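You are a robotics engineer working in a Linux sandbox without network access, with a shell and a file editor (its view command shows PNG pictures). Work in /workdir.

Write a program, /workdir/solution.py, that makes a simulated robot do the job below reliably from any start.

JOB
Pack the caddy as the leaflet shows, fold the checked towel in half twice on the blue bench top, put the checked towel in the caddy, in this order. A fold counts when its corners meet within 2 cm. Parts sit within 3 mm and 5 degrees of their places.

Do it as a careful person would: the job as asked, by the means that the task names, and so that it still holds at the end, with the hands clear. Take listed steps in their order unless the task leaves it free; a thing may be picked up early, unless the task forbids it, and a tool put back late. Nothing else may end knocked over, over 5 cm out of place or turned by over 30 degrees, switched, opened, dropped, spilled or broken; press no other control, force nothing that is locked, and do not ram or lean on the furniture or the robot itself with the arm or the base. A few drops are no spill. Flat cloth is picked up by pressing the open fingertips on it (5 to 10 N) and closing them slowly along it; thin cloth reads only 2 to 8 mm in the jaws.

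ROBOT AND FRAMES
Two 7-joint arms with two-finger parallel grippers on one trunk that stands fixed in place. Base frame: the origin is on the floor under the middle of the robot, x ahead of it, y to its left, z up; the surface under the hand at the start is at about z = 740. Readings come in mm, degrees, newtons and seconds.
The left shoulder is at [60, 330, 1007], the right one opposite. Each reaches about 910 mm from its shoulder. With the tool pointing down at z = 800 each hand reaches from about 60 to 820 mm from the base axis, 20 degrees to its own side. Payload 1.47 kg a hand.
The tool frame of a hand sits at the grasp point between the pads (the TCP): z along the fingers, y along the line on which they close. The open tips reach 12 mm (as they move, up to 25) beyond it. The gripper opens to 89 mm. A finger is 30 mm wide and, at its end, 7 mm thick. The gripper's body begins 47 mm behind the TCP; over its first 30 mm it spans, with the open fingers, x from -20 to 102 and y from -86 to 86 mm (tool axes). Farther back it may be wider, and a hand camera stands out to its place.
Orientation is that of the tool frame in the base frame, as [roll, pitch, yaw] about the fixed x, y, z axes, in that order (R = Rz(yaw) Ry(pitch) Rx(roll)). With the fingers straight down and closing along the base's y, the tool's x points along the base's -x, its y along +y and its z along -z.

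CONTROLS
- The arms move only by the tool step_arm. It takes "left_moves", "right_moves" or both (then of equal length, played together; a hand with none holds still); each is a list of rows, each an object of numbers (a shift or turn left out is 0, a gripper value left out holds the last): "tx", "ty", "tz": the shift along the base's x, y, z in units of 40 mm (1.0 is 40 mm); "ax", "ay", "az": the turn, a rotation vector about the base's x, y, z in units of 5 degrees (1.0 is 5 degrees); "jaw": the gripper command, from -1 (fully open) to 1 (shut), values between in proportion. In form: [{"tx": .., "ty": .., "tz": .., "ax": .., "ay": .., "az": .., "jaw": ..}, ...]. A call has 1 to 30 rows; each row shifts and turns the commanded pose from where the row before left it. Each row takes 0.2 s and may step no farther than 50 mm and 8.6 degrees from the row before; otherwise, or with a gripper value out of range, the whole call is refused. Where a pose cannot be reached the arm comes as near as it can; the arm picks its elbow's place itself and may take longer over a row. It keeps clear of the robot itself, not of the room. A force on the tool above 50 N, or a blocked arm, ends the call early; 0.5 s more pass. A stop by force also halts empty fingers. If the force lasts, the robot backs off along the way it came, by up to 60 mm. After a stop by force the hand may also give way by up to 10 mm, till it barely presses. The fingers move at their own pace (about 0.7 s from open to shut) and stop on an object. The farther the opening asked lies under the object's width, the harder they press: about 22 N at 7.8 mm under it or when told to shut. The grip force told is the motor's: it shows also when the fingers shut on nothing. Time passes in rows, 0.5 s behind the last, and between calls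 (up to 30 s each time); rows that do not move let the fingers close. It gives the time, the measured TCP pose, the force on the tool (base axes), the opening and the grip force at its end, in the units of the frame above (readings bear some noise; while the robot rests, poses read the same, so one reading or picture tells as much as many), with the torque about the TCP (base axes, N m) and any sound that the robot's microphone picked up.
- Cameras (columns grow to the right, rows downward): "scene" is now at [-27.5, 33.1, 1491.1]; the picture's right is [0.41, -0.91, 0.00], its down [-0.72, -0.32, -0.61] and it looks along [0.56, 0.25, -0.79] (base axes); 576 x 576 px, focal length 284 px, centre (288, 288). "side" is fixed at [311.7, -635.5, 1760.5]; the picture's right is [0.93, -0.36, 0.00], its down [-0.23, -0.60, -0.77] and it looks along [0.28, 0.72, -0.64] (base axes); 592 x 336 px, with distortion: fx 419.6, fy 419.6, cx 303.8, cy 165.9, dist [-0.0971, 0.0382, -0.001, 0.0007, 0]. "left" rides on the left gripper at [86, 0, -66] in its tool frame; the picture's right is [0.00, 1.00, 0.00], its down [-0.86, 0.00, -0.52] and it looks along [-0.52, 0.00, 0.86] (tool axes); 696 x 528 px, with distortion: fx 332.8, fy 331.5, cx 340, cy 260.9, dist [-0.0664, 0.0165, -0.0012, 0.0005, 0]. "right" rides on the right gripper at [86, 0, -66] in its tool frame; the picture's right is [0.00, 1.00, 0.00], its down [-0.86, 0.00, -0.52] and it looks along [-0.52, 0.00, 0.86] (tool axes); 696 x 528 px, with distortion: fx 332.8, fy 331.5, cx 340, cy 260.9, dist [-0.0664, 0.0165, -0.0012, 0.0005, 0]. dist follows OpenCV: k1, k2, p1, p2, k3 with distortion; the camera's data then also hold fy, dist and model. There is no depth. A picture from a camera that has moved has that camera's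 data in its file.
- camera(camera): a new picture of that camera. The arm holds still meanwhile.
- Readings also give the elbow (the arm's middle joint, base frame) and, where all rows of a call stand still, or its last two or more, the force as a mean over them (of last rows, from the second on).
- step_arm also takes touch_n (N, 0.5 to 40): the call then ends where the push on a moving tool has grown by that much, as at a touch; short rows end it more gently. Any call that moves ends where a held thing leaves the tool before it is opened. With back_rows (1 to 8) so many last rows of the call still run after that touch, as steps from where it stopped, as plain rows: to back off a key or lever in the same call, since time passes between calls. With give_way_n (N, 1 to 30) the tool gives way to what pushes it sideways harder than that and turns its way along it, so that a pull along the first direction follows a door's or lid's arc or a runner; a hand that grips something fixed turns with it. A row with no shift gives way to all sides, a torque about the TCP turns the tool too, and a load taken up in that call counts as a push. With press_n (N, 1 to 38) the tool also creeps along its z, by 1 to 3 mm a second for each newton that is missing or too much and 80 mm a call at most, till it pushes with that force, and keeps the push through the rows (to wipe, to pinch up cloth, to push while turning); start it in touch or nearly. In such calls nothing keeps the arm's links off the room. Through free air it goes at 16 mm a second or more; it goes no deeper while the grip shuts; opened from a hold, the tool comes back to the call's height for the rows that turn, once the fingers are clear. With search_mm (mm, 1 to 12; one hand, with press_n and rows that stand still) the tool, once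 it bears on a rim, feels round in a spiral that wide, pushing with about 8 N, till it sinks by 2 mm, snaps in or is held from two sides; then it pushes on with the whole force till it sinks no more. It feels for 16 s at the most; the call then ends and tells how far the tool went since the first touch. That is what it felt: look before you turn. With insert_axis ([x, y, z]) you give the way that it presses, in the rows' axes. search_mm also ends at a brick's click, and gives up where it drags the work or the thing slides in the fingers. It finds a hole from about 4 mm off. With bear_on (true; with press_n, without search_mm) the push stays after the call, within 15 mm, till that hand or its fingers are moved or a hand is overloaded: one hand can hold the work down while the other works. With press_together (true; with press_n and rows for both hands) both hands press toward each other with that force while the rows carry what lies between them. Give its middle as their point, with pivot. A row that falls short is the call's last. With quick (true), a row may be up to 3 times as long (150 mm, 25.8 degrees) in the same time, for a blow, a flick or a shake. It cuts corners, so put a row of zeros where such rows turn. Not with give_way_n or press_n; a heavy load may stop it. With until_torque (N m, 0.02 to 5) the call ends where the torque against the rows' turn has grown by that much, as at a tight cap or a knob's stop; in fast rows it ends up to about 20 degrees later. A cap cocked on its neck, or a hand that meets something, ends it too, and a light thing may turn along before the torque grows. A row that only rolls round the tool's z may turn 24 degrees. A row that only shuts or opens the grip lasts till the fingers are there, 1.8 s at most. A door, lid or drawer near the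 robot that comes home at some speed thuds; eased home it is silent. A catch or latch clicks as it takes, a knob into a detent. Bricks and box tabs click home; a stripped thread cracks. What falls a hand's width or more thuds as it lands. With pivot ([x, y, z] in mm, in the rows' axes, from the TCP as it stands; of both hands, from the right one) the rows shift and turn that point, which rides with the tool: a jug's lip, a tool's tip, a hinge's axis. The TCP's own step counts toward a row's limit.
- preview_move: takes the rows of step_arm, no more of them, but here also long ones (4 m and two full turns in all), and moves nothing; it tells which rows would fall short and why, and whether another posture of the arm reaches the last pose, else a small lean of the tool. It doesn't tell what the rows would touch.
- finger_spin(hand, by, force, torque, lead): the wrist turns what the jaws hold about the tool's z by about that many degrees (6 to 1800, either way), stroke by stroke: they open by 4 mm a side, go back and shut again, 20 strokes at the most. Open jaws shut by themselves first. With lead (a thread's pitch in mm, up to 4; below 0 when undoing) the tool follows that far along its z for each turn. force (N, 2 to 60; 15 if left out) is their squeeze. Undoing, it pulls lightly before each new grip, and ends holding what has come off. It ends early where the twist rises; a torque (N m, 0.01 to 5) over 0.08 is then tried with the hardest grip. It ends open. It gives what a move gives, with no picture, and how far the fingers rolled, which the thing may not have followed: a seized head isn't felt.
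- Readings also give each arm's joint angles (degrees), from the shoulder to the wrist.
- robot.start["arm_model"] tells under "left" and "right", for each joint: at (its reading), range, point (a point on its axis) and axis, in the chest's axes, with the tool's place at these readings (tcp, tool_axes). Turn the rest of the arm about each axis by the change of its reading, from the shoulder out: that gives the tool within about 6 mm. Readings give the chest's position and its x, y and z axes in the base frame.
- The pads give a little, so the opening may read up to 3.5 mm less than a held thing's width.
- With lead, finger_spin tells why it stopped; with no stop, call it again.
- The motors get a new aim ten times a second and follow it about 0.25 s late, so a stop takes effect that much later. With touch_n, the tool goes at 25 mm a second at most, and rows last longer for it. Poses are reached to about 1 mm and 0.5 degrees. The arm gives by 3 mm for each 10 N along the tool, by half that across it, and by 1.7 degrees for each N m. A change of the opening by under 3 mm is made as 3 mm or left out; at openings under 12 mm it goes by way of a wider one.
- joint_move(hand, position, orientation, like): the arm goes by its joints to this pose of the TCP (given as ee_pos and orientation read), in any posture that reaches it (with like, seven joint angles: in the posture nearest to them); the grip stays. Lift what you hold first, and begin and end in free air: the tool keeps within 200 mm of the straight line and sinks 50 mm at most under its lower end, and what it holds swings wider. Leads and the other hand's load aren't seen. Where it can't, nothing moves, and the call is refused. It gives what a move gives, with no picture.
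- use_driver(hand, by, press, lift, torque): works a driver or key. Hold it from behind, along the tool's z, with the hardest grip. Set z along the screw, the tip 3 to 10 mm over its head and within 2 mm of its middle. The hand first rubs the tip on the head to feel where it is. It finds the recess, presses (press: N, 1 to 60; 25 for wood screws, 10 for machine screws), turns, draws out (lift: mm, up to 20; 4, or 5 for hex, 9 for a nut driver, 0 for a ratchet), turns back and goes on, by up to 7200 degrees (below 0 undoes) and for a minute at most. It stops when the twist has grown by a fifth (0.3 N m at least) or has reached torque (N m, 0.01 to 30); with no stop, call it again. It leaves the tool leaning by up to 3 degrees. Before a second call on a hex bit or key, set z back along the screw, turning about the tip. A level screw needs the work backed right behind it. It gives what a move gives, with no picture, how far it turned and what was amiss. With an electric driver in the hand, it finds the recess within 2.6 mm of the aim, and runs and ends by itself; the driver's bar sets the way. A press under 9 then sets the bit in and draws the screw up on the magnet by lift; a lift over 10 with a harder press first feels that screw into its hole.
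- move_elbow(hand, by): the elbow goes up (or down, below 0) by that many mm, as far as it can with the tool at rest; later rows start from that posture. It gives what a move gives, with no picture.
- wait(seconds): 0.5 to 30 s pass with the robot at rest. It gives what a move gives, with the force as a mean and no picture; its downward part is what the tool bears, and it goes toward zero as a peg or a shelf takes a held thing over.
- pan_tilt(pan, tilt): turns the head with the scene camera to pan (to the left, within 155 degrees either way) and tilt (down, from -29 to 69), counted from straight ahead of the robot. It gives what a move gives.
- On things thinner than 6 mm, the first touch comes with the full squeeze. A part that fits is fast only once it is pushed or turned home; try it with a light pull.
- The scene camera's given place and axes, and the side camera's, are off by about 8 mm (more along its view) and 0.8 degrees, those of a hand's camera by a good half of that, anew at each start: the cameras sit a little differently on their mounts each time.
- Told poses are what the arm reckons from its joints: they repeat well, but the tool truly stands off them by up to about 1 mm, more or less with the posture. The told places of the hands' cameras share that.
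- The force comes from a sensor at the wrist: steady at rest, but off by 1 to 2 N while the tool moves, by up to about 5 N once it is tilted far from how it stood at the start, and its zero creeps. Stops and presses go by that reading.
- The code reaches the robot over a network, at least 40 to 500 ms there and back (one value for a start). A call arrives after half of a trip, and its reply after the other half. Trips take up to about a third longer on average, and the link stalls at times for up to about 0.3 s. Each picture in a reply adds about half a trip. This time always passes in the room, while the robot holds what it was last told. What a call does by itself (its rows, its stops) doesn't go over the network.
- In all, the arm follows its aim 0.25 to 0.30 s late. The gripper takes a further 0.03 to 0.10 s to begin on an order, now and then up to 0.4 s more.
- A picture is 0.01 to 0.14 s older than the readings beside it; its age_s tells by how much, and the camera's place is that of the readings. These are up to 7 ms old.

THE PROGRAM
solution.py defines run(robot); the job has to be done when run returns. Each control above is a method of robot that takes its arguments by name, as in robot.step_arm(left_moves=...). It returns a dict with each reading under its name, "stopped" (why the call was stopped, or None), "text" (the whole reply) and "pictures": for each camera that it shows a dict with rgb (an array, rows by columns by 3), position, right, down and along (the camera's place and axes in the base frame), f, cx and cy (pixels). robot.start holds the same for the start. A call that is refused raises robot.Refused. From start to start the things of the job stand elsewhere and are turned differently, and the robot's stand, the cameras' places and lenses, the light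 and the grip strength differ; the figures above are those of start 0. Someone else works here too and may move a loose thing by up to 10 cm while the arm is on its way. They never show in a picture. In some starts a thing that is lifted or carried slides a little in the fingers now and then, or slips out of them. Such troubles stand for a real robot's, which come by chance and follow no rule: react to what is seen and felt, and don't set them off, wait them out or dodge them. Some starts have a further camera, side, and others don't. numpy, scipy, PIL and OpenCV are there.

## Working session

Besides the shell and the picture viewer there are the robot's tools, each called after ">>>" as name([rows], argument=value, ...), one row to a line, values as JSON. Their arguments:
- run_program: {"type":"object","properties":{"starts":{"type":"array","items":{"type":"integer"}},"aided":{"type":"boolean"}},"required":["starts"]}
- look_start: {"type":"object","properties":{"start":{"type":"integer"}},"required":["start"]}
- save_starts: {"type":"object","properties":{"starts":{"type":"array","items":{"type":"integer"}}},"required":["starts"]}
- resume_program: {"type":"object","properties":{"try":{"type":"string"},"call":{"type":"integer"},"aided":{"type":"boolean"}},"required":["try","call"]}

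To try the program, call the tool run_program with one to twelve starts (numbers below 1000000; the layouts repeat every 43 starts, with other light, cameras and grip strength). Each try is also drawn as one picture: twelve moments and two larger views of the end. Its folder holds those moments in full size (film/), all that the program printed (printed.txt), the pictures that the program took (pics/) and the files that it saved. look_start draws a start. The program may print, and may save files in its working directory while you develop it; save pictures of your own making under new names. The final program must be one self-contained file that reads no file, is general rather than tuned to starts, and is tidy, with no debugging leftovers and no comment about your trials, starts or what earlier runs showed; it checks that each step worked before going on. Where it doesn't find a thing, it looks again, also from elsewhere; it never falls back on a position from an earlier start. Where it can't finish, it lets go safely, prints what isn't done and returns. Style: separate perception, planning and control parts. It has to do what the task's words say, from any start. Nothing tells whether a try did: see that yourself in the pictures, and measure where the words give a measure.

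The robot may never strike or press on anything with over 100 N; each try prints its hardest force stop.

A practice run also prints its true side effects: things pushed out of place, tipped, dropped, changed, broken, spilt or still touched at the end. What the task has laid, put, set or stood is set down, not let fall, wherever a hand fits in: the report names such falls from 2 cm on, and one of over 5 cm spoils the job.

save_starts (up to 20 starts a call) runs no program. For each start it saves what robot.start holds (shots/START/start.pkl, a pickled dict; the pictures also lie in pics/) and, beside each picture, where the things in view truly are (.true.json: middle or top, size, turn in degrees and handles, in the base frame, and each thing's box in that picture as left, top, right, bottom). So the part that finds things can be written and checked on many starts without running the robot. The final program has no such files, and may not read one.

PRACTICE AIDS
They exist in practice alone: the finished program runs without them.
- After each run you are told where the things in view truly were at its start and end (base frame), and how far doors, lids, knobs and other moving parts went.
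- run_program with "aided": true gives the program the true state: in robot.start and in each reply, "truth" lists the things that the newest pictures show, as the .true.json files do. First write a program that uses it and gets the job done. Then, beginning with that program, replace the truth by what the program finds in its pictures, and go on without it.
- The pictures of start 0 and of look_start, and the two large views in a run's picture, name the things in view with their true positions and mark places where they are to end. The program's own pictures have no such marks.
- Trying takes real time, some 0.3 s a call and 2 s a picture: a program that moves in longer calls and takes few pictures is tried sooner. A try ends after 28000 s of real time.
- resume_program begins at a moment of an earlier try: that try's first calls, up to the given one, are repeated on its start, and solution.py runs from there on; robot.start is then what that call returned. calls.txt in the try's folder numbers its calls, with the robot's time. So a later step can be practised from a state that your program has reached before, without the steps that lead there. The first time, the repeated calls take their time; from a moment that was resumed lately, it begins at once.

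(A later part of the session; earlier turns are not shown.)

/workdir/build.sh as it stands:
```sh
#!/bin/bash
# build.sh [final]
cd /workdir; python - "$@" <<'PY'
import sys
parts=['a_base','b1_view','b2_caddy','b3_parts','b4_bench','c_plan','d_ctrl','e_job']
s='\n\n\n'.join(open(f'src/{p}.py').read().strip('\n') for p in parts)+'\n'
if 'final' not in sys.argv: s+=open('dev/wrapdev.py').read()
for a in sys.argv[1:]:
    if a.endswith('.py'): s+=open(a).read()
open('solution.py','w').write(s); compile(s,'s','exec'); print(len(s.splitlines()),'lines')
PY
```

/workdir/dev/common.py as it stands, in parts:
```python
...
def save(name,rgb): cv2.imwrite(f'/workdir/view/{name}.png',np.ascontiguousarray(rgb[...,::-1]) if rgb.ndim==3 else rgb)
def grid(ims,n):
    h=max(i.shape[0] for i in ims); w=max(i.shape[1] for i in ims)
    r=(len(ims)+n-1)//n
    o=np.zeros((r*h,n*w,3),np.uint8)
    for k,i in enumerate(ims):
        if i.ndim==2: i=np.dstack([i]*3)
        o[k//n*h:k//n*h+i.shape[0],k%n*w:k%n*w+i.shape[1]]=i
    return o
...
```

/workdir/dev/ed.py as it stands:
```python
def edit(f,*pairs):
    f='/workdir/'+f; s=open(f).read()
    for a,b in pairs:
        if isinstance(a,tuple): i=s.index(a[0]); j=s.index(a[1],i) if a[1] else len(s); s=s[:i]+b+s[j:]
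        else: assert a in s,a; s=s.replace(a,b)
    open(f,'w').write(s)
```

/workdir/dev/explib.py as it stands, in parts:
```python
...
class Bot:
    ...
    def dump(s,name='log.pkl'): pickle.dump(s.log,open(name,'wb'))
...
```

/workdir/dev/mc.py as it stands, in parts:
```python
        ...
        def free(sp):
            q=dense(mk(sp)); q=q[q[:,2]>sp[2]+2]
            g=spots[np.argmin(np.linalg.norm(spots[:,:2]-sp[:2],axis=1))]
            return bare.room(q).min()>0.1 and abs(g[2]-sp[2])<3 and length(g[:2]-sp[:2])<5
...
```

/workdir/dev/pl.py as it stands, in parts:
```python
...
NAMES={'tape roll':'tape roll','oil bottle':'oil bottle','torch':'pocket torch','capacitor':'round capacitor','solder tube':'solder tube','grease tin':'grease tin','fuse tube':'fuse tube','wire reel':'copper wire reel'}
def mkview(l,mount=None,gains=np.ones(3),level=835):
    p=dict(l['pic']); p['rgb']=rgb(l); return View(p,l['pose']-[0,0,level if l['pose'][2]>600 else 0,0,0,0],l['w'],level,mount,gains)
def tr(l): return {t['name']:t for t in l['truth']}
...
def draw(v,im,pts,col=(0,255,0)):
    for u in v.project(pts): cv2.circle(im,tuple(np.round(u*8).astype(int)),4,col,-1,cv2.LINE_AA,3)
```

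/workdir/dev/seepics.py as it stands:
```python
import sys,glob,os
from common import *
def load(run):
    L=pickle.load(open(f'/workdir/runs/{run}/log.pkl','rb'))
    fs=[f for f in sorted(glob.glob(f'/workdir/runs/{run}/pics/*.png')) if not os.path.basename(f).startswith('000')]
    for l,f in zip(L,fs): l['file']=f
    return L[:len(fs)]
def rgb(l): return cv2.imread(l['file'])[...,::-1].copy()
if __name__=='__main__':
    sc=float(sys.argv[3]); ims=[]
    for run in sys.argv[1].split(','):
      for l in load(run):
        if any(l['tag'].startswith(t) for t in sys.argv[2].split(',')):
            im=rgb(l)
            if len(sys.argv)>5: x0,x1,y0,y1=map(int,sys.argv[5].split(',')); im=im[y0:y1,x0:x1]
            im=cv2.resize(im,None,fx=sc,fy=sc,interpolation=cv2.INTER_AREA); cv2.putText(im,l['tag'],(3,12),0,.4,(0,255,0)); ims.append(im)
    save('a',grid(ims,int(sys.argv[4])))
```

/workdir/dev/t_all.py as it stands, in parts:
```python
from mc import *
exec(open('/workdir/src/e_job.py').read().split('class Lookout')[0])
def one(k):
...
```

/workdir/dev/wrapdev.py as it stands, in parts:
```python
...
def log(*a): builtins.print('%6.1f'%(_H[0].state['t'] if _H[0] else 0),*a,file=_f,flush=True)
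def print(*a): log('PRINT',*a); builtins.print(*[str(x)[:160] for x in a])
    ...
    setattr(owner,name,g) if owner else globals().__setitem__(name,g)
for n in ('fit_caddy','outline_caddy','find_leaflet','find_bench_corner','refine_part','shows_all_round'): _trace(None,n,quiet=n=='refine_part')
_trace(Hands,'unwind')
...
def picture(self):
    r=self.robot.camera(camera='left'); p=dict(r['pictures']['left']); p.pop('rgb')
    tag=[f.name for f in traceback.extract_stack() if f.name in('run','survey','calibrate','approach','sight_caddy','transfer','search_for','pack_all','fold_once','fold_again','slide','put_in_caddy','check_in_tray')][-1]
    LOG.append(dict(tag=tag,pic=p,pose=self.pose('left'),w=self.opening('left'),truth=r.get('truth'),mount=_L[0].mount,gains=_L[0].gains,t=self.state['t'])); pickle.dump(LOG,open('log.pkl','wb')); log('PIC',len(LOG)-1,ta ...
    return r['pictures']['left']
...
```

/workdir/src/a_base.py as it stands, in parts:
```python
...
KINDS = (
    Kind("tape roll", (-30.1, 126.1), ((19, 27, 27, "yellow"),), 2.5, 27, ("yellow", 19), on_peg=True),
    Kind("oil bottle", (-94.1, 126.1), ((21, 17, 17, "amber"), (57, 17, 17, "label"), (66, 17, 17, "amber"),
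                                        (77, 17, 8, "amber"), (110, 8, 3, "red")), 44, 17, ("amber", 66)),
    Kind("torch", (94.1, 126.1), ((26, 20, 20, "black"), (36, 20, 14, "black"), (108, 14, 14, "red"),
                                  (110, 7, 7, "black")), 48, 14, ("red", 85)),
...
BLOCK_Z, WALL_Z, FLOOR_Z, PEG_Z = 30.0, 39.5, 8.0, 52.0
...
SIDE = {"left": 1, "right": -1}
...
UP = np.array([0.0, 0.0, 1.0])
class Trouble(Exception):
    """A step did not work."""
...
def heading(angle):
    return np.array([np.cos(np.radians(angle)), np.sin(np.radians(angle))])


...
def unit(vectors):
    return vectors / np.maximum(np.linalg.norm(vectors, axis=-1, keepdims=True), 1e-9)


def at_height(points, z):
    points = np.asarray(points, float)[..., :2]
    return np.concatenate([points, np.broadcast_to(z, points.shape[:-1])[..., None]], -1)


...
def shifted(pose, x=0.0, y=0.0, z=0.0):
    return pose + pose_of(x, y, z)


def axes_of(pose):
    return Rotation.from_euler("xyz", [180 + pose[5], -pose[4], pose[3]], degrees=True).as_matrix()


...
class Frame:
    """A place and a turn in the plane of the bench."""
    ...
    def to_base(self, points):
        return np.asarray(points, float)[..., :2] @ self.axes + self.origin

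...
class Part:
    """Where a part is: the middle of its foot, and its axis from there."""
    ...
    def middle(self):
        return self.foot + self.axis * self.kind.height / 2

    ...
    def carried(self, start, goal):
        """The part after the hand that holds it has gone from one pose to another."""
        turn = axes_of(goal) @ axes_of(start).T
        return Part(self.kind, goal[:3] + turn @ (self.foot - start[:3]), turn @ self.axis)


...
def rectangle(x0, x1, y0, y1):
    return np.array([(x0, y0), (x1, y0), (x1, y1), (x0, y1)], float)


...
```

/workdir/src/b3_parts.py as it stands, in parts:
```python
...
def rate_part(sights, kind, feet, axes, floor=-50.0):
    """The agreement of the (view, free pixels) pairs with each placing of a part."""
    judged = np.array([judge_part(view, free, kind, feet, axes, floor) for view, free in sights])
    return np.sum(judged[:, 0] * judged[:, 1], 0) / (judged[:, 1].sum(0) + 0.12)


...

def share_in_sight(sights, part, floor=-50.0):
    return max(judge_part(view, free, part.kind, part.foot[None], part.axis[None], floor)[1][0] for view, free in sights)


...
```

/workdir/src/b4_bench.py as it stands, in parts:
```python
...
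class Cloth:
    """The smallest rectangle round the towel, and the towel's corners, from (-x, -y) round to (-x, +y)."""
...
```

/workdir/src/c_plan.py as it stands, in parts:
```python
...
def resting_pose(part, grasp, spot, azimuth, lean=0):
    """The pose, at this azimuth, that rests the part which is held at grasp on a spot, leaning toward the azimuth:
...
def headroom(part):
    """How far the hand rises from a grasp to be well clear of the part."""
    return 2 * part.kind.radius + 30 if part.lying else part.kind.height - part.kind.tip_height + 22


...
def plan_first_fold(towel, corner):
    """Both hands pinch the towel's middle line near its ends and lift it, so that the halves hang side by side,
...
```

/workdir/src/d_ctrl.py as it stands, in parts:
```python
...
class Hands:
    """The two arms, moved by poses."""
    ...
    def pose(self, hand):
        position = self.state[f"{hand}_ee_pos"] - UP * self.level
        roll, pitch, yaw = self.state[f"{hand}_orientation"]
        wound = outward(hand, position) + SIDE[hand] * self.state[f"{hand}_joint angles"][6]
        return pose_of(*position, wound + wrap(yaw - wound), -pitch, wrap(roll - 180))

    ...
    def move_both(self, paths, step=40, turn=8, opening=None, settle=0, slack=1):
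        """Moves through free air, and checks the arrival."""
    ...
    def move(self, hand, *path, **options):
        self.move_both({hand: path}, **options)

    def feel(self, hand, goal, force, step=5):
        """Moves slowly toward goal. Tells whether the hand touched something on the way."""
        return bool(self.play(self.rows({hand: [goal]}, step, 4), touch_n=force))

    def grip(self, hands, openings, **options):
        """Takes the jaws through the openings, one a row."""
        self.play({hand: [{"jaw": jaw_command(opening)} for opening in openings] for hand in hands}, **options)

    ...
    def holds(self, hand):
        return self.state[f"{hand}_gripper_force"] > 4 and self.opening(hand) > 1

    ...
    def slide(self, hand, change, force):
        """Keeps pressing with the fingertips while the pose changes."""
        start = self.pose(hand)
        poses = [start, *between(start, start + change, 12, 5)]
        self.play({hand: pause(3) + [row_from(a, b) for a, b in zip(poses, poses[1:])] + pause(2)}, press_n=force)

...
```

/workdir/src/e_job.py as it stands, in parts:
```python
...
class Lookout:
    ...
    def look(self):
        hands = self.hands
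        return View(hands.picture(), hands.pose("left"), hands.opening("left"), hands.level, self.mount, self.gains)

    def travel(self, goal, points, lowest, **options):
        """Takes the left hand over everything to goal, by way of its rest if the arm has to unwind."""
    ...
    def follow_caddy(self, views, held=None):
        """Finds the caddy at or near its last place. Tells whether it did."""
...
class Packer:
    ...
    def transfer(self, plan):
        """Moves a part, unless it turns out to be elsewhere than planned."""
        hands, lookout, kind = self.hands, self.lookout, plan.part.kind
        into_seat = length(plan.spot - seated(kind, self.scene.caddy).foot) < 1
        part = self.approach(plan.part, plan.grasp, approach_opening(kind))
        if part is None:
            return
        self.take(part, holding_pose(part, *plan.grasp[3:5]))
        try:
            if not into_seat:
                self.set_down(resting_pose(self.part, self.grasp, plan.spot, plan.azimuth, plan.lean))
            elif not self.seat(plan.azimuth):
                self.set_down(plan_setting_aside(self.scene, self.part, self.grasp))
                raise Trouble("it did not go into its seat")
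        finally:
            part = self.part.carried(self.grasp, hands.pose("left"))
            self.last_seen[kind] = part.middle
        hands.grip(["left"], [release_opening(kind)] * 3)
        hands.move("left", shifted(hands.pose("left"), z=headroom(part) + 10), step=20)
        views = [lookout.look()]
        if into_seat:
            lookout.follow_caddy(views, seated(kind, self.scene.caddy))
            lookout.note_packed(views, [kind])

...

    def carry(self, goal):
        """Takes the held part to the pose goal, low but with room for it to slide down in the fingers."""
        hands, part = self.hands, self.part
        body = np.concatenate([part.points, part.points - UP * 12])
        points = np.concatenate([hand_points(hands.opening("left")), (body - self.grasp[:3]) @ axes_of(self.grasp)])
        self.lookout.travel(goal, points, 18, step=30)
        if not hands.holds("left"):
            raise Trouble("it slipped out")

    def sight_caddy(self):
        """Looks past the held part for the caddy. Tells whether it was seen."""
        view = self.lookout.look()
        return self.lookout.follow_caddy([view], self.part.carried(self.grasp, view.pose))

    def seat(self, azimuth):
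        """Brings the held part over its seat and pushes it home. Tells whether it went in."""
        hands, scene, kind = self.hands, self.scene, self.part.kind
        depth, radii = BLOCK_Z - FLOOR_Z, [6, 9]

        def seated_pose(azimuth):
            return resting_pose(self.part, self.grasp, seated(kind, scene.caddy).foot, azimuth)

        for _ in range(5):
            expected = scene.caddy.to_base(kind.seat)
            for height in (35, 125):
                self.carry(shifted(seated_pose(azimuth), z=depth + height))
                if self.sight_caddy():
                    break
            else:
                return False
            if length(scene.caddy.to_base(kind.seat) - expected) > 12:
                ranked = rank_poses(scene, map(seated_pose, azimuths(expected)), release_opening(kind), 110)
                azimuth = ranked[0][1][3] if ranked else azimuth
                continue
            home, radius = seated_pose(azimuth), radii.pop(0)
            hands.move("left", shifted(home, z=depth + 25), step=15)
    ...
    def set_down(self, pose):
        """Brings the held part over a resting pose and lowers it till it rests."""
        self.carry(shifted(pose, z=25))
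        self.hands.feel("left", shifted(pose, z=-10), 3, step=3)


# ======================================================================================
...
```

View /workdir/view/a.png

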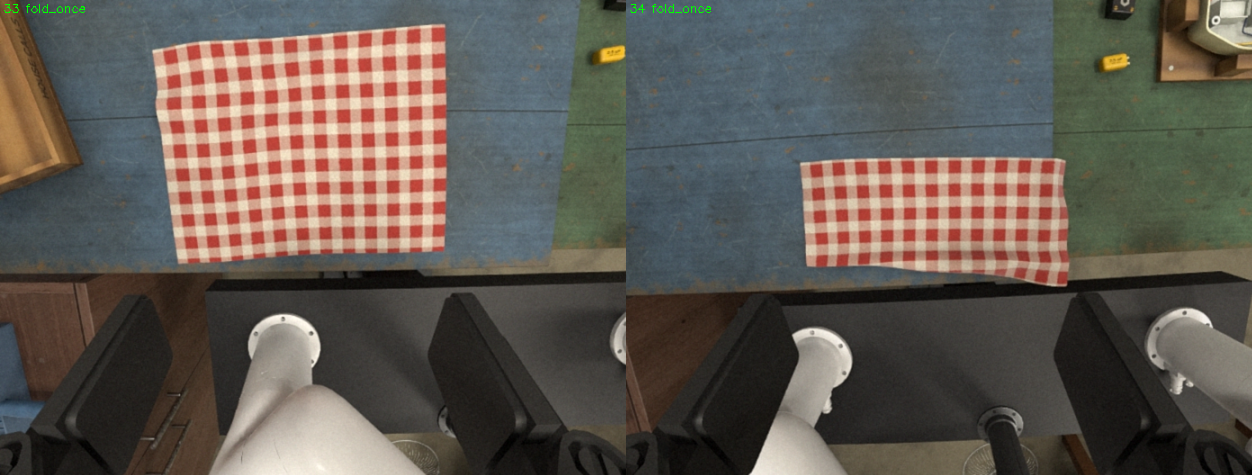

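```bash
cd /workdir/dev; cat pl.py; cat tab.py exp1.py tail.py mkresume.py ed.py; ls ../runs | wc -l
```

```text
from seepics import *
import time
SRC=['a_base','b1_view','b2_caddy','b3_parts','b4_bench','c_plan']
for f in SRC:
    if os.path.exists(f'/workdir/src/{f}.py'): exec(compile(open(f'/workdir/src/{f}.py').read(),f,'exec'))
NAMES={'tape roll':'tape roll','oil bottle':'oil bottle','torch':'pocket torch','capacitor':'round capacitor','solder tube':'solder tube','grease tin':'grease tin','fuse tube':'fuse tube','wire reel':'copper wire reel'}
def mkview(l,mount=None,gains=np.ones(3),level=835):
    p=dict(l['pic']); p['rgb']=rgb(l); return View(p,l['pose']-[0,0,level if l['pose'][2]>600 else 0,0,0,0],l['w'],level,mount,gains)
def tr(l): return {t['name']:t for t in l['truth']}
def tparts(l):
    T=tr(l); return {k:Part(k,np.array([*T[NAMES[k.name]]['centre'][:2],T[NAMES[k.name]]['centre'][2]-835-k.height/2])) for k in KINDS if NAMES[k.name] in T and T[NAMES[k.name]]['tilt']<10}
def tcaddy(l): t=tr(l)['wooden caddy']; return Frame(*t['centre'][:2],t['yaw'])
def draw(v,im,pts,col=(0,255,0)):
    for u in v.project(pts): cv2.circle(im,tuple(np.round(u*8).astype(int)),4,col,-1,cv2.LINE_AA,3)
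TAB=[{'t': 528.6, 'pos': [210.8, 63.5], 'mount': [1.980972728563788, -0.7750360668190959, -11.153933973826403, -0.1785238651484756, 0.04120364400091402, -0.19671936471447532], 'gains': [0.8778941968259302, 0.9060176656037652, 0.8979650455421889], 'corner': [226.2, -149.3], 'leaf': (708.0, 671.0, -18.0), 'caddy': (433.8, 631.9, 251.7)}, {'t': 419.1, 'pos': [162.9, 69.8], 'mount': [-6.083538927888163, 1.522651749509169, -6.986041294453539, -0.21336815935850037, 0.4054617755223326, -0.22231067932104748], 'gains': [0.7660416281644845, 0.807711402730135, 0.9103747123280359], 'corner': [177.6, -197.0], 'leaf': (597.0, 626.0, -8.0), 'caddy': (368.0, 558.4, 16.4)}, {'t': 423.8, 'pos': [160.7, 69.3], 'mount': [-0.761609119308162, -4.35927833761825, -6.9541815610411275, 0.06774938184728842, -0.35668133641185307, -0.5365488323328277], 'gains': [0.9681792337717925, 0.9790261523989934, 1.005636012682467], 'corner': [176.7, -150.3], 'leaf': (672.0, 518.0, 0.0), 'caddy': (394.0, 552.9, 80.7)}, {'t': 390.5, 'pos': [209.9, 63.7], 'mount': [1.8912984422687815, -1.0065469123512532, -11.39769078526676, -0.23963882363151084, 0.09103437089292099, -0.22398254061945191], 'gains': [0.8797535721149952, 0.9077194844799518, 0.9003026835499199], 'corner': [225.8, -149.8], 'leaf': (708.0, 671.0, -18.0), 'caddy': (439.1, 639.0, 252.3)}, {'t': 382.4, 'pos': [162.1, 69.9], 'mount': [2.8213009863882945, -2.404636753214143, -3.481750488542724, -0.08584371110879037, -0.18390082431306973, -0.3946154073909168], 'gains': [0.9593423321922303, 0.9807014002533199, 0.9801860928946671], 'corner': [176.6, -198.6], 'leaf': (600.0, 500.0, 0.0), 'caddy': (378.2, 583.3, 221.9)}, {'t': 452.8, 'pos': [163.5, 68.7], 'mount': [1.5300213421974465, -0.24688053424203904, 2.716316200253421, 0.46240500357586806, 0.464106868590293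, 0.1298565696015477], 'gains': [1.0047058711413772, 1.0384183720788245, 1.0851694408199584], 'corner': [179.0, -94.9], 'leaf': (690.0, 608.0, -6.0), 'caddy': (378.3, 689.0, 249.8)}, {'t': 415.2, 'pos': [162.5, 69.6], 'mount': [-2.248693709512507, 3.3432917642899014, 7.612644393627797, 0.2806312324976135, 0.0454643995117804, -0.07746903392192106], 'gains': [0.8933379998894763, 1.0225985294101434, 1.098633144010919], 'corner': [177.2, -48.2], 'leaf': (603.0, 776.0, 2.0), 'caddy': (345.2, 676.8, 7.9)}, {'t': 453.2, 'pos': [211.7, 63.5], 'mount': [-1.7258600530661687, -3.7332606984544983, 2.672407090264631, -0.06273308914322658, -0.3694119140695209, -0.03881462830728545], 'gains': [0.8595822902790725, 0.9100096256196186, 0.9419081780695074], 'corner': [226.8, -146.4], 'leaf': (759.0, 563.0, 10.0), 'caddy': (438.3, 653.1, 100.4)}, {'t': 375.3, 'pos': [160.1, 69.7], 'mount': [3.324724215514768, -3.3119428603386023, -15.15934691295435, 0.057115463034661605, 0.12008015957277014, 0.3970657219450189], 'gains': [1.018800482041557, 1.0405239730944675, 1.1256059690184697], 'corner': [176.1, -98.9], 'leaf': (702.0, 590.0, 6.0), 'caddy': (376.8, 648.2, 266.1)}, {'t': 446.2, 'pos': [162.9, 69.2], 'mount': [0.8790149166911346, 1.1877993215406921, 3.855343755961199, 0.16276373531956367, -0.22236695810095794, -0.01778028892989759], 'gains': [1.0430811612082858, 1.093683005972499, 1.076843869469487], 'corner': [176.5, -196.4], 'leaf': (618.0, 635.0, -6.0), 'caddy': (384.3, 583.2, 254.0)}]
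def restore(robot):
    H=Hands(robot); _H[0]=H; K=Lookout(H); r=min(TAB,key=lambda r:abs(r['t']-H.state['t'])+length(H.pose('left')[:2]-r['pos']))
    K.mount=np.array(r['mount']); K.gains[:]=r['gains']; S=K.scene; S.corner=np.array(r['corner']); S.leaflet=Frame(*r['leaf']); S.caddy=Frame(*r['caddy']); S.packed[:]=KINDS
    F=Folder(H,K); F.flat_size=np.array([279.,357.]); return H,K,S,F
OFF=24
def snap(H,tag):
    r=H.robot.camera(camera='left'); t=[t for t in r['truth'] if t['name']=='checked towel']
    if not t: builtins.print(tag,'-'); return
    p=H.pose('left'); c=np.array(t[0]['own_corners'])-UP*835; tip=p[:3]+axes_of(p)[:,2]*TIP_LENGTH
    loc=np.column_stack([Frame(*tip[:2],p[3]).to_local(c),c[:,2]-tip[2]])
    builtins.print(tag,'%d'%np.linalg.norm(c[:,None]-c,axis=-1).max(),str(loc.round().astype(int).tolist()).replace(' ',''))
def run(robot):
    H,K,S,F=restore(robot); F.measure(S.corner+(70,max(60,S.corner[1]+105)-S.corner[1]),180)
    hanging=F.towel.size[0]-OVERHANG+2; laying=plan_packet_laying(S,hanging); plan=plan_packet_grasp(F.towel,S.corner)
    K.go(plan['approach'][0],55); H.move('left',*plan['approach'][1:]); H.move('left',*plan['grasp'],step=10); snap(H,'pre')
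    H.shut(['left'],47,10,8)
    H.move('left',*plan['lift'],step=20)
    points = np.concatenate([hand_points(5), box_points((-72+OFF, -8, TIP_LENGTH), (72+OFF, 8, TIP_LENGTH + hanging), 18)])
    upright = laying["hover"][0] * (1, 1, 1, 1, 1, 0) + pose_of(0, 0, 12)
    H.move("left", *plan_route(S, "left", H.pose("left"), upright, points, 50), step=30)
    H.move("left", *laying["hover"], settle=4); snap(H,'hover')
    H.move("left", *laying["lay"], step=18); snap(H,'laid')
    H.grip(["left"], [15, 30])
    H.move("left", *laying["leave"], step=12); snap(H,'left')
    F.check_in_tray()
_run2=run
def run(robot):
    try: _run2(robot)
    except Exception as e: log(traceback.format_exc()); builtins.print('EXC',repr(e)[:200],[f.name for f in traceback.extract_tb(e.__traceback__)][-3:])
from pl import *
import re,sys
tab=[]
for f in sorted(sum((glob.glob(f'/workdir/runs/{a}') for a in sys.argv[2:]),[])):
    run=f.split('/')[-1]; L=load(run); txt=open(f+'/log.txt').read()
    idx=[i for i,l in enumerate(L) if l['tag']==sys.argv[1]]
    if not idx: continue
    l=L[idx[-1]]; corner=eval(re.findall(r'find_bench_corner (\[.*\])',txt)[-1]); leaf=eval(re.findall(r'find_leaflet \([\d.]+ F(\(.*?\))',txt)[-1])
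    caddy=eval(re.findall(r'fit_caddy \(F(\(.*?\))',txt)[-1])
    calls=[c for c in open(f+'/calls.txt') if 'camera' in c]
    print(run,calls[idx[-1]].strip()[:40],l['t'])
    tab.append(dict(t=l['t'],pos=l['pose'][:2].tolist(),mount=l['mount'].tolist(),gains=l['gains'].tolist(),corner=corner,leaf=leaf,caddy=caddy))
open('/workdir/dev/tab.py','w').write('TAB='+repr(tab)+'''
def restore(robot):
    H=Hands(robot); _H[0]=H; K=Lookout(H); r=min(TAB,key=lambda r:abs(r['t']-H.state['t'])+length(H.pose('left')[:2]-r['pos']))
    K.mount=np.array(r['mount']); K.gains[:]=r['gains']; S=K.scene; S.corner=np.array(r['corner']); S.leaflet=Frame(*r['leaf']); S.caddy=Frame(*r['caddy']); S.packed[:]=KINDS
    F=Folder(H,K); F.flat_size=np.array([279.,357.]); return H,K,S,F
''')
def edit(f,*pairs):
    f='/workdir/'+f; s=open(f).read()
    for a,b in pairs:
        if isinstance(a,tuple): i=s.index(a[0]); j=s.index(a[1],i) if a[1] else len(s); s=s[:i]+b+s[j:]
        else: assert a in s,a; s=s.replace(a,b)
    open(f,'w').write(s)
144
```

```bash
cd /workdir/dev; cat > t_slide.py <<'E'
from pl import *
import re,sys
from multiprocessing import Pool
def cases(run):
    txt=open(f'/workdir/runs/{run}/log.txt').read().splitlines(); cur=None; out=[]
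    for s in txt:
        m=re.search(r'> take \((\w+) ?@(\[.*?\])( ax\[.*?\])? (\[.*\])\)',s)
        if m:
            k=next(k for k in KINDS if k.name.startswith(m[1])); ax=unit(np.array(eval(m[3][3:]))) if m[3] else UP
            cur=(Part(k,np.array(eval(m[2])),ax),np.array(eval(m[4])))
        m=re.search(r'PIC (\d+) sight_caddy',s)
        if m and cur: out.append((int(m[1]),*cur))
    return out
def one(run):
    try: L=load(run); C=cases(run)
    except Exception as e: return []
    res=[]
    for i,part,grasp in C:
        l=L[i]
        if not l['truth'] or l['mount'] is None: continue
        T=tr(l).get(NAMES[part.kind.name])
        if not T: continue
        v=mkview(l,l['mount'],l['gains']); p=part.carried(grasp,v.pose); true=p.middle[2]-(T['centre'][2]-835)
        offs=np.arange(-4,72,2.)
        side=axes_of(v.pose)[:,0]*[1,1,0]
        G=np.array([(o,s) for o in offs for s in(-2,0,2)])
        r=rate_part([(v,v.free)],p.kind,p.foot-G[:,:1]*UP+G[:,1:]*side,np.tile(p.axis,(len(G),1)),BLOCK_Z).reshape(-1,3).max(1)
        res.append((run,i,p.kind.name,true,offs[r.argmax()],r.max(),r[np.abs(offs-true)<3].max(initial=0),r[np.abs(offs-true)>10].max(),T['tilt'],v.pose[4],r[1:5].max()))
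    return res
if __name__=='__main__':
    runs=[f.split('/')[-1] for a in sys.argv[1:] for f in sorted(glob.glob('/workdir/runs/'+a))]
    R=sum(Pool(8).map(one,runs),[]); pickle.dump(R,open('/tmp/slide.pkl','wb'))
    for k in KINDS:
        S=[r for r in R if r[2]==k.name]; e=np.array([r[4]-r[3] for r in S])
        print(k.name,len(S),'err med %.1f p95 %.1f max %.1f'%(np.median(e),np.percentile(abs(e),95),abs(e).max()),'rating min %.2f med %.2f'%(min(r[5] for r in S),np.median([r[5] for r in S])),'margin min %.2f med %.2f'%(min(r[6]-r[7] for r in S),np.median([r[6]-r[7] for r in S])),'slid>4:',[round(r[3]) for r in S if abs(r[3])>4])
    for r in R:
        if abs(r[4]-r[3])>5: print(r[:3],np.round(r[3:],2))
E
nproc; time ./py t_slide.py '03*' '04*'
```

```text
2
tape roll 22 err med 1.2 p95 3.2 max 3.8 rating min 0.67 med 0.97 margin min 0.19 med 0.48 slid>4: [5]
oil bottle 23 err med -1.3 p95 4.4 max 4.4 rating min 0.60 med 0.69 margin min 0.04 med 0.29 slid>4: [5, 5, 6, 5]
torch 24 err med -2.4 p95 7.0 max 7.6 rating min 0.48 med 0.75 margin min -0.77 med 0.30 slid>4: [8, 56, 53, -8, -7, 6]
capacitor 30 err med 0.8 p95 42.5 max 68.7 rating min 0.03 med 0.54 margin min -0.17 med 0.20 slid>4: [4, 5]
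solder tube 25 err med 2.9 p95 30.8 max 36.7 rating min -0.02 med 0.43 margin min -0.38 med 0.10 slid>4: [5, -31, -30]
grease tin 22 err med 0.0 p95 8.1 max 18.8 rating min 0.11 med 0.79 margin min -0.06 med 0.21 slid>4: []
fuse tube 25 err med 2.0 p95 27.6 max 46.0 rating min 0.09 med 0.60 margin min -0.07 med 0.27 slid>4: [14, 15, 4]
wire reel 32 err med 1.9 p95 63.1 max 66.2 rating min 0.06 med 0.84 margin min -0.61 med 0.12 slid>4: [6, 6]
('042_start37', 16, 'capacitor') [ 0.9  36.    0.3   0.28  0.3   0.    0.1   0.28]
('042_start40', 14, 'torch') [ 1.   -4.    0.88  0.84  0.43  1.   -0.4   0.84]
('042_start71', 23, 'grease tin') [-0.3   8.    0.49  0.47  0.48  0.   14.9   0.47]
('042_start71', 26, 'fuse tube') [ 0.22  6.    0.68  0.66  0.48  0.   15.3   0.66]
('043_start34', 37, 'torch') [ 3.33 -4.    0.6   0.5   0.39  4.   74.7   0.56]
('043_start34', 60, 'solder tube') [-0.88 30.    0.39  0.38  0.39  0.   15.3   0.38]
('043_start37', 38, 'torch') [ 3.04 -2.    0.56  0.47  0.4   4.   75.    0.56]
('043_start37', 41, 'capacitor') [ 0.6  36.    0.3   0.27  0.3   0.    0.1   0.27]
('049_start0', 36, 'capacitor') [ 0.2  46.    0.1   0.07  0.1   0.   -0.1   0.07]
('049_start0', 37, 'capacitor') [-1.   16.    0.08  0.02  0.08  0.    0.1   0.02]
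('049_start0', 44, 'capacitor') [2.11e+00 2.20e+01 1.90e-01 1.10e-01 1.90e-01 1.78e+02 6.49e+01 1.20e-01]
('049_start0', 45, 'capacitor') [ 1.68e+00 -4.00e+00  7.00e-02  5.00e-02  5.00e-02  1.79e+02  6.48e+01
  5.00e-02]
('049_start0', 50, 'capacitor') [3.49e+00 4.20e+01 1.20e-01 9.00e-02 1.20e-01 1.77e+02 6.52e+01 1.00e-01]
('049_start0', 55, 'capacitor') [1.90e+00 3.80e+01 2.00e-01 3.00e-02 2.00e-01 1.78e+02 6.54e+01 5.00e-02]
('049_start0', 56, 'capacitor') [1.31e+00 7.00e+01 2.00e-01 1.20e-01 2.00e-01 1.77e+02 6.51e+01 1.20e-01]
('049_start0', 60, 'capacitor') [2.31e+00 2.80e+01 1.90e-01 7.00e-02 1.90e-01 1.80e+02 1.51e+01 7.00e-02]
('049_start0', 63, 'solder tube') [-0.71 30.    0.26  0.06  0.26  0.   14.9   0.07]
('049_start0', 64, 'solder tube') [-7.10e-01  3.60e+01 -2.00e-02  0.00e+00 -2.00e-02  0.00e+00  1.48e+01
 -9.00e-02]
('049_start0', 73, 'solder tube') [-30.7    0.     0.37   0.     0.37   0.     0.3    0.37]
('049_start0', 74, 'solder tube') [-29.9   -2.     0.38   0.     0.38   0.    -0.2    0.38]
('049_start0', 90, 'grease tin') [ 1.2  20.    0.17  0.11  0.17  0.    0.1   0.11]
('049_start0', 108, 'fuse tube') [ 0.9  34.    0.09  0.07  0.09  0.   30.    0.07]
('049_start0', 109, 'fuse tube') [-4.00e-02  4.60e+01  2.50e-01  1.80e-01  2.50e-01  0.00e+00  2.96e+01
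  1.90e-01]
('049_start0', 143, 'wire reel') [ 0.3  52.    0.08  0.06  0.08  0.   -0.    0.06]
('049_start0', 144, 'wire reel') [-0.2  44.    0.28  0.17  0.28  0.   -0.    0.18]
('049_start0', 152, 'wire reel') [-0.5  50.    0.09  0.07  0.09  1.    0.2   0.07]
('049_start0', 153, 'wire reel') [-0.8  42.    0.26  0.17  0.26  1.    0.1   0.17]
('049_start0', 161, 'wire reel') [-0.3  48.    0.08  0.07  0.08  0.    0.1   0.07]
('049_start0', 162, 'wire reel') [-0.2  14.    0.06  0.04  0.06  0.    0.1   0.04]
('049_start0', 170, 'wire reel') [ 0.8  40.    0.07  0.05  0.07  1.    0.2   0.05]
('049_start0', 171, 'wire reel') [ 0.4  50.    0.84  0.23  0.84  0.   -0.2   0.23]
('049_start0', 179, 'wire reel') [-2.10e-01  6.60e+01  1.00e-01  6.00e-02  1.00e-01  0.00e+00  1.48e+01
  6.00e-02]
('049_start0', 180, 'wire reel') [-3.80e-01  6.20e+01  5.00e-01  0.00e+00  5.00e-01  0.00e+00  1.53e+01
  4.00e-02]
('049_start0', 188, 'wire reel') [1.10e-01 6.40e+01 1.00e-01 6.00e-02 1.00e-01 0.00e+00 1.51e+01 6.00e-02]
('049_start0', 331, 'wire reel') [ 3.60e-01  8.00e+00  1.80e-01  1.50e-01  1.80e-01  1.80e+02 -2.98e+01
  1.50e-01]
('049_start40', 20, 'torch') [ 5.6  -2.    0.81  0.81  0.48  0.   -0.    0.81]
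('049_start71', 26, 'fuse tube') [ 0.8   6.    0.75  0.69  0.46  0.   15.    0.69]
real	0m10.196s
user	0m16.911s
sys	0m1.245s
```

```bash
cd /workdir/dev; cat > t_slide_v.py <<'E'
from t_slide import *
ims=[]
for a in sys.argv[1:]:
    run,i=a.split(':'); i=int(i); L=load(run); l=L[i]; _,part,grasp=next(c for c in cases(run) if c[0]==i)
    v=mkview(l,l['mount'],l['gains']); p=part.carried(grasp,v.pose); im=(v.rgb*(0.55+.45*v.free[...,None])).astype(np.uint8).copy(); draw(v,im,p.points)
    im=im[130:,190:510].copy(); cv2.putText(im,a,(3,12),0,.4,(0,255,0)); ims.append(im)
save('a',grid(ims,4))
E
./py t_slide_v.py 042_start37:16 043_start34:60 042_start71:23 049_start0:36 049_start0:63 049_start0:90 049_start0:108 049_start0:171
```

```text
(no output)
```

View /workdir/view/a.png

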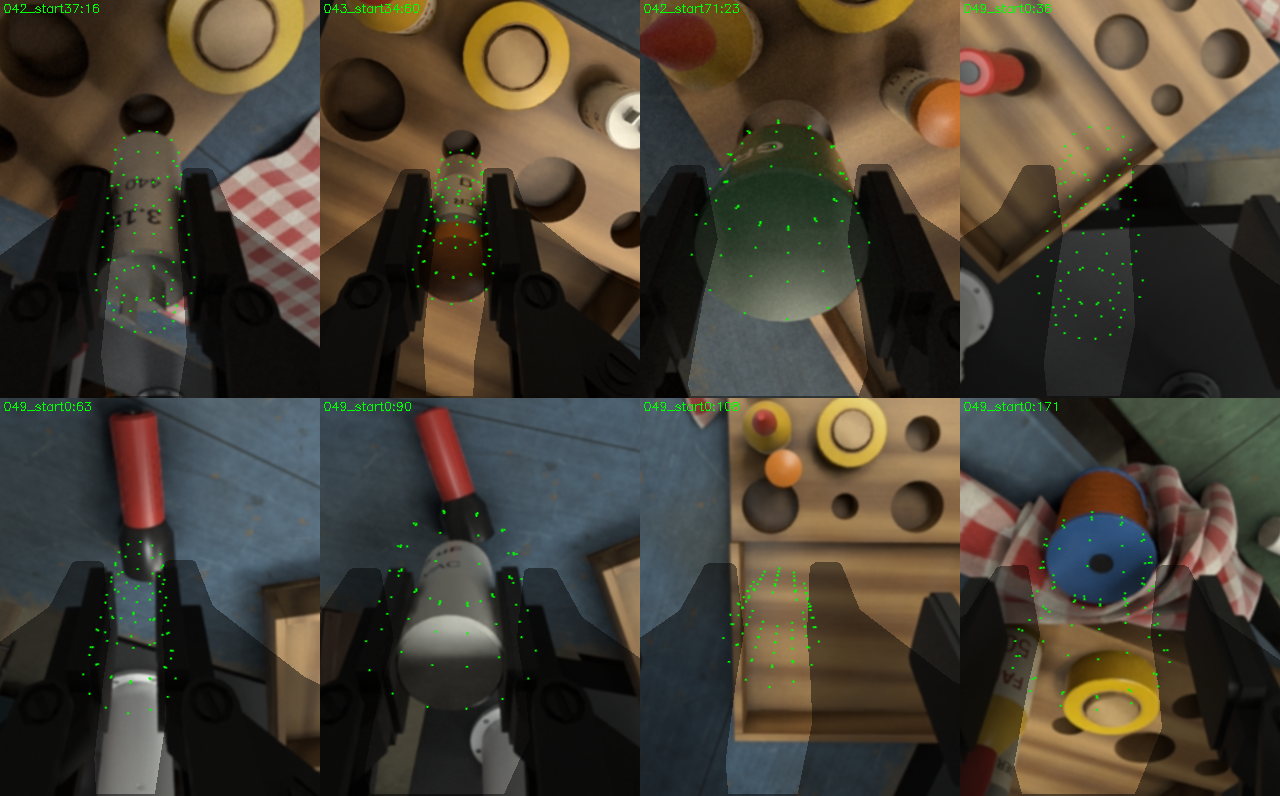

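```bash
cd /workdir/dev; cat > t_slide2.py <<'E'
from t_slide import *
def one(run):
    try: L=load(run); C=cases(run)
    except Exception as e: return []
    res=[]
    for i,part,grasp in C:
        l=L[i]
        if not l['truth'] or l['mount'] is None or (run=='049_start0' and i>20): continue
        T=tr(l).get(NAMES[part.kind.name])
        if not T: continue
        v=mkview(l,l['mount'],l['gains']); p=part.carried(grasp,v.pose); true=p.middle[2]-(T['centre'][2]-835)
        offs=np.arange(-40,72,2.)
        side=axes_of(v.pose)[:,0]*[1,1,0]
        G=np.array([(o,s) for o in offs for s in(-2,0,2)])
        r=rate_part([(v,v.free)],p.kind,p.foot-G[:,:1]*UP+G[:,1:]*side,np.tile(p.axis,(len(G),1)),BLOCK_Z).reshape(-1,3).max(1)
        res.append((run,i,p.kind.name,true,r))
    return res
runs=[f.split('/')[-1] for a in sys.argv[1:] for f in sorted(glob.glob('/workdir/runs/'+a))]
R=sum(Pool(2).map(one,runs),[]); offs=np.arange(-40,72,2.)
for k in KINDS:
    S=[r for r in R if r[2]==k.name]; lim=k.height-k.tip_height
    N=[r for r in S if abs(r[3])<7]
    false=[r[4][(offs>8)&(offs<=lim)].max()-r[4][abs(offs)<=6].max() for r in N]
    print(k.name,len(N),'false max %.2f'%max(false),'sens',[(d,np.round(np.percentile([r[4][abs(offs)<=6].max()-r[4][abs(offs+d)<=6].max() for r in N],[0,20,50]),2).tolist()) for d in(16,24,32) if d<lim+4])
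    for r in S:
        if r[3]>=7: print('    true',r[:2],round(r[3]),offs[r[4].argmax()],round(r[4].max()-r[4][abs(offs)<=6].max(),2))
E
./py t_slide2.py '03*' '04*'; grep -h -A1 "left the tool" ../runs/04[29]*/log.txt | grep ' \. l' | cut -c1-75 | head -40
```

```text
tape roll 22 false max -0.26 sens [(16, [0.26, 0.55, 0.69])]
oil bottle 23 false max -0.04 sens [(16, [0.02, 0.1, 0.19]), (24, [0.16, 0.29, 0.46]), (32, [0.29, 0.4, 0.54])]
torch 19 false max -0.16 sens [(16, [0.01, 0.11, 0.14]), (24, [0.09, 0.18, 0.27]), (32, [0.11, 0.22, 0.37])]
    true ('043_start35', 34) 8 4.0 0.0
    true ('049_start0', 14) 56 56.0 0.64
    true ('049_start0', 15) 53 54.0 0.63
capacitor 20 false max 0.03 sens [(16, [-0.08, 0.15, 0.21]), (24, [-0.13, 0.16, 0.26]), (32, [-0.13, 0.22, 0.3])]
solder tube 21 false max 0.01 sens [(16, [0.02, 0.07, 0.13]), (24, [-0.02, 0.04, 0.1]), (32, [-0.01, 0.07, 0.15])]
grease tin 20 false max 0.00 sens [(16, [0.1, 0.17, 0.28]), (24, [0.06, 0.24, 0.32])]
fuse tube 21 false max -0.18 sens [(16, [0.14, 0.21, 0.24]), (24, [0.12, 0.19, 0.23])]
    true ('042_start46', 25) 14 16.0 0.16
    true ('042_start46', 26) 15 14.0 0.17
wire reel 19 false max 0.01 sens [(16, [0.2, 0.24, 0.3]), (24, [0.3, 0.39, 0.42])]
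 208.2    . l 27 [675.5, 314.7, 164.2, -1.2, 30.0, -0.2] F [0.3, 0.0, -0.3]
 210.1    . l 3 [675.7, 314.6, 164.5, -1.2, 30.0, -0.2] F [0.0, 0.0, -0.3] 
 260.7    . l 32 [629.6, 68.4, 115.9, -19.6, 29.7, -0.4] F [-0.6, -0.6, 0.2
 262.4    . l 3 [629.6, 68.1, 116.0, -19.5, 29.7, -0.3] F [-0.1, -0.1, -0.1
 312.2    . l 22 [590.8, 411.6, 115.8, -8.3, 30.2, 0.0] F [0.3, -0.3, 0.0] 
 313.9    . l 3 [590.9, 412.1, 115.6, -8.1, 30.1, 0.0] F [0.1, -0.3, 0.0] w
 108.8    . l 19 [400.3, 539.8, 163.2, 27.8, 0.1, -0.4] F [-0.1, 0.1, 0.1] 
 110.3    . l 3 [400.3, 539.7, 163.0, 27.8, 0.1, -0.3] F [-0.4, 0.1, 0.4] w
 139.2    . l 27 [581.9, 407.8, 118.8, 0.8, 15.2, 0.0] F [-0.1, -0.7, 0.3] 
 140.8    . l 3 [582.0, 408.2, 118.8, 0.9, 15.1, 0.0] F [-0.1, -0.5, 0.2] w
 173.8    . l 18 [368.4, 95.8, 132.7, -30.4, 0.1, 0.2] F [-0.2, -0.1, -0.2]
 175.3    . l 3 [368.3, 95.9, 132.9, -30.4, 0.3, 0.1] F [0.0, 0.3, -0.1] w 
 195.4    . l 12 [344.7, 471.0, 138.2, 16.1, 0.1, 0.0] F [0.2, -0.3, -0.2] 
 196.8    . l 3 [344.7, 470.5, 138.4, 16.1, 0.1, -0.1] F [0.1, -0.2, -0.3] 
  75.4    . l 31 [747.1, 402.4, 161.4, 36.2, 14.8, 0.0] F [-0.2, -0.2, -0.3
  76.8    . l 3 [747.2, 402.3, 161.7, 36.2, 14.8, 0.0] F [-0.2, -0.2, 0.2] 
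 116.1    . l 18 [297.4, 636.0, 202.9, 19.4, -25.3, 0.1] F [0.3, -0.4, -0.3
 117.8    . l 3 [297.5, 636.4, 202.5, 19.3, -25.3, 0.2] F [0.2, -0.1, -0.2]
  48.3    . l 31 [633.5, 294.6, 113.6, -3.8, 0.2, 0.2] F [0.0, -0.2, 0.0] w
  49.9    . l 3 [633.8, 294.5, 113.7, -3.8, 0.3, 0.2] F [0.3, -0.3, 0.2] w 
  96.0    . l 33 [410.0, -57.8, 129.8, -47.7, 0.4, -0.2] F [0.3, -0.5, 0.1]
  97.4    . l 3 [410.1, -57.5, 129.8, -47.7, 0.3, -0.2] F [0.2, -0.1, 0.0] 
 242.0    . l 18 [512.7, 389.0, 144.1, 7.5, 29.8, -0.3] F [-0.3, -0.6, 0.6]
 243.7    . l 3 [512.3, 389.2, 144.4, 7.6, 29.7, -0.2] F [-0.2, -0.6, 0.6] 
 222.1    . l 34 [621.7, 446.8, 232.5, -77.4, -15.3, 0.3] F [0.1, -0.1, 0.1
 223.8    . l 3 [621.7, 446.7, 232.7, -77.4, -15.3, 0.3] F [0.1, 0.0, 0.0] 
 308.0    . l 24 [640.4, 205.3, 155.3, -11.7, 0.1, -0.2] F [-0.3, -0.3, -0.
 309.7    . l 3 [640.4, 205.5, 155.7, -11.7, 0.1, -0.2] F [-0.2, 0.0, -0.1]
```

```bash
cd /workdir/dev; ./py - <<'E'
import ed
ed.edit('src/b3_parts.py',('''def share_in_sight(''','''def find_held_part(view, part):
    """The part in the fingers: lower than it was thought to be, if it has clearly slid down."""
    slides, shifts = (grid.reshape(-1, 1) for grid in np.meshgrid(np.arange(-6, part.kind.height - part.kind.tip_height, 2), (0, -2, 2)))
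    feet = part.foot - slides * UP + shifts * at_height(heading(view.pose[3]), 0)
    ratings = rate_part([(view, view.free)], part.kind, feet, np.tile(part.axis, (len(feet), 1)), BLOCK_Z)
    slid = ratings.max() > max(ratings[slides[:, 0] < 7].max() + 0.08, 0.35)
    return replace(part, foot=part.foot - slides[ratings.argmax()] * UP * slid)


def share_in_sight('''))
ed.edit('src/e_job.py',('''        try:
            if not into_seat:
                self.set_down(resting_pose(self.part, self.grasp, plan.spot, plan.azimuth, plan.lean))
            elif not self.seat(plan.azimuth):
''','''        try:
            self.lift()
            if not into_seat:
                self.set_down(resting_pose(self.part, self.grasp, plan.spot, plan.azimuth, plan.lean))
            elif not self.seat(plan.azimuth):
                self.lift()
'''),
('''    def carry(self, goal):''','''    def look_at_part(self):
        """Checks that the part is still held, and notes where it sits in the fingers. Gives the picture."""
        if not self.hands.holds("left"):
            raise Trouble("it slipped out")
        view = self.lookout.look()
        self.part, self.grasp = find_held_part(view, self.part.carried(self.grasp, view.pose)), view.pose
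        return view

    def lift(self):
        """Raises the held part so far that it cannot reach down to where it stood, however it slides."""
        self.hands.move("left", shifted(self.hands.pose("left"), z=headroom(self.part) - 16), step=30)
        self.look_at_part()

    def carry(self, goal):'''),
(('''        self.lookout.travel(goal, points, 18, step=30)''','''    def seat('''),'''        self.lookout.travel(goal, points, 18, step=30)

'''),
('''                if self.sight_caddy():
''','''                if self.lookout.follow_caddy([self.look_at_part()], self.part):
'''),
('''        self.carry(shifted(pose, z=25))
        self.hands.feel("left", shifted(pose, z=-10), 3, step=3)''','''        self.carry(shifted(pose, z=25))
        self.hands.feel("left", shifted(pose, z=-10), 3, step=3)
        if not self.hands.holds("left"):
            raise Trouble("it slipped out")'''))
ed.edit('dev/wrapdev.py',("'sight_caddy',","'seat','lift',"),("'refine_part','shows","'refine_part','find_held_part','shows"))
E
grep -n "fold_once\|camera" ../runs/049_start71/calls.txt | tail -3; tail -22 ../runs/049_start71/calls.txt | cut -c1-100; ./py mkresume.py fold_once 049_start71; cat tab.py | head -c 600; grep -h "press_n', 7" ../runs/04[29]*/log.txt | awk '{print $3,$(NF-13),$(NF-12)}' | tr '\n' ';'
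```

```text
126:126 282.4 s camera
128:128 286.5 s camera
142:142 332.9 s camera
125 282.3 s step_arm
126 282.4 s camera
127 286.4 s step_arm
128 286.5 s camera
129 289.7 s step_arm
130 294.1 s step_arm
131 296.8 s step_arm
132 299.0 s step_arm
133 301.2 s step_arm
134 310.9 s step_arm
135 312.1 s step_arm
136 317.2 s step_arm
137 321.2 s step_arm
138 322.6 s step_arm
139 325.9 s step_arm
140 329.7 s step_arm
141 332.8 s step_arm
142 332.9 s camera
143 334.2 s step_arm
144 335.1 s step_arm
145 336.3 s step_arm
146 337.2 s step_arm
049_start71 142 332.9 s camera 332.8
TAB=[{'t': 332.8, 'pos': [315.9, 111.9], 'mount': [3.0960356328992336, 3.512561437056569, 14.969963582398865, -0.24141028901263611, -0.20193772372356697, 0.321169793232263], 'gains': [0.9324083970250843, 0.9810084062326362, 1.0574012272950382], 'corner': [226.5, -49.2], 'leaf': (726.0, 749.0, 4.0), 'caddy': (454.0, 762.5, 16.2)}]
def restore(robot):
    H=Hands(robot); _H[0]=H; K=Lookout(H); r=min(TAB,key=lambda r:abs(r['t']-H.state['t'])+length(H.pose('left')[:2]-r['pos']))
    K.mount=np.array(r['mount']); K.gains[:]=r['gains']; S=K.scene; S.corner=np.array(r['corner']); S.leaflet=Frame(*r['l 5.5 3.9;r 2.3 27.8;l 2.7 8.9;r 2.7 10.2;l 2.3 25.5;r 2.7 7.9;l 2.9 8.9;r 2.9 9.0;l 2.9 8.6;r 2.9 8.6;l 2.5 28.1;r 2.9 11.5;l 2.6 22.8;r 2.6 24.5;l 2.8 11.7;r 2.8 9.8;l 2.5 24.8;r 2.9 9.3;l 2.3 20.8;r 2.3 20.4;l 2.9 9.1;r 2.9 4.9;l 2.7 6.0;r 2.7 6.6;l 2.9 8.1;r 2.9 10.1;l 2.5 23.5;r 2.9 9.3;l 2.3 18.7;r 2.9 8.7;l 2.7 8.9;r 2.7 9.4;l 2.7 5.9;r 2.3 21.6;
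```

```bash
cd /workdir/dev; ./py - <<'E'
import ed
ed.edit('src/e_job.py',('''        self.hands.feel("left", shifted(pose, z=-10), 3, step=3)
        if not self.hands.holds("left"):
            raise Trouble("it slipped out")''','''        self.hands.feel("left", shifted(pose, z=-10), 3, step=3)'''))
E
cat > exp6.py <<'E'
def snap(H,tag,cam='scene'):
    r=H.robot.camera(camera=cam); t=[t for t in r['truth'] if t['name']=='checked towel']
    builtins.print(tag,'%.1f'%r['t'],H.pose('right')[:3].round().tolist(),str((np.array(t[0]['own_corners'])-UP*835).round().astype(int).tolist()).replace(' ','') if t else '-')
def run(robot):
    H=Hands(robot); _H[0]=H; snap(H,'start')
    corner=np.array([226.5,-49.2]); F=Frame(382.1,287.5,2.9); c=F.to_base(rectangle(-139.5,139.5,-178,178))
    plan=plan_first_fold(Cloth(F,np.array([279,360]),c),corner)
    H.move_both(plan['lift'],step=22,settle=3); snap(H,'lifted')
    for i in range(4):
        H.move_both({h:p[i:i+1] for h,p in plan['lay'].items()},step=15); snap(H,'lay%d'%i)
    H.grip(SIDE,[15,30]); snap(H,'open')
    H.move_both(plan['leave'],step=15); snap(H,'left')
E
cd ..; ./build.sh dev/exp6.py dev/tail.py
```

```text
1909 lines
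```

>>> resume_program(try="049_start71", call=135, aided=true)

```text
start 71: the program ran to its end; ended at 313 s after 2 calls; force stops 0; side effects: cd towel is still touched; picture: runs/050_start71/film.png
truly, at the start (base frame, mm): wooden caddy middle [450.0, 768.0, 861.0], turned 16.0 degrees; oil bottle middle [562.0, 64.0, 890.0], turned 10.0 degrees; tape roll middle [727.0, 357.0, 844.0], turned -135.0 degrees; round capacitor middle [834.0, 382.0, 869.0], turned -100.0 degrees; pocket torch middle [587.0, 545.0, 890.0], turned -90.0 degrees; grease tin middle [637.0, 466.0, 858.0], turned -18.0 degrees; solder tube middle [507.0, -10.0, 872.0], turned 52.0 degrees; copper wire reel middle [605.0, 352.0, 860.0], turned -172.0 degrees; fuse tube middle [667.0, 135.0, 862.0], turned 172.0 degrees; checked towel middle [384.0, 288.0, 836.0], its own corners [[251.0, 104.0, 836.0], [530.0, 117.0, 836.0], [508.0, 471.0, 836.0], [239.0, 461.0, 836.0]], 99% lying open; blue bench top top [635.0, 495.0, 835.0], turned -90.0 degrees; caddy top [466.0, 712.0, 843.0], turned 16.0 degrees
truly, at the end (base frame, mm): wooden caddy middle [454.0, 763.0, 861.0], turned 16.0 degrees; oil bottle middle [329.0, 858.0, 898.0], turned 94.0 degrees; tape roll middle [389.0, 876.0, 874.0], turned -47.0 degrees; round capacitor middle [449.0, 893.0, 877.0], turned -69.0 degrees; pocket torch middle [510.0, 910.0, 898.0], turned -57.0 degrees; grease tin middle [346.0, 798.0, 866.0], turned 47.0 degrees; solder tube middle [407.0, 816.0, 880.0], turned -176.0 degrees; copper wire reel middle [467.0, 834.0, 868.0], turned -150.0 degrees; fuse tube middle [527.0, 852.0, 870.0], turned -122.0 degrees; checked towel middle [386.0, 284.0, 844.0], its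 own corners [[302.0, 93.0, 836.0], [508.0, 114.0, 836.0], [487.0, 469.0, 836.0], [255.0, 449.0, 836.0]], 81% lying open; blue bench top top [635.0, 495.0, 835.0], turned -90.0 degrees; caddy top [470.0, 707.0, 843.0], turned 16.0 degrees; run capacitor middle [531.0, -178.0, 749.0], turned -82.0 degrees; speed switch middle [610.0, -183.0, 750.0], turned -96.0 degrees
EXC KeyError('t') ['run', 'run', 'snap']
```

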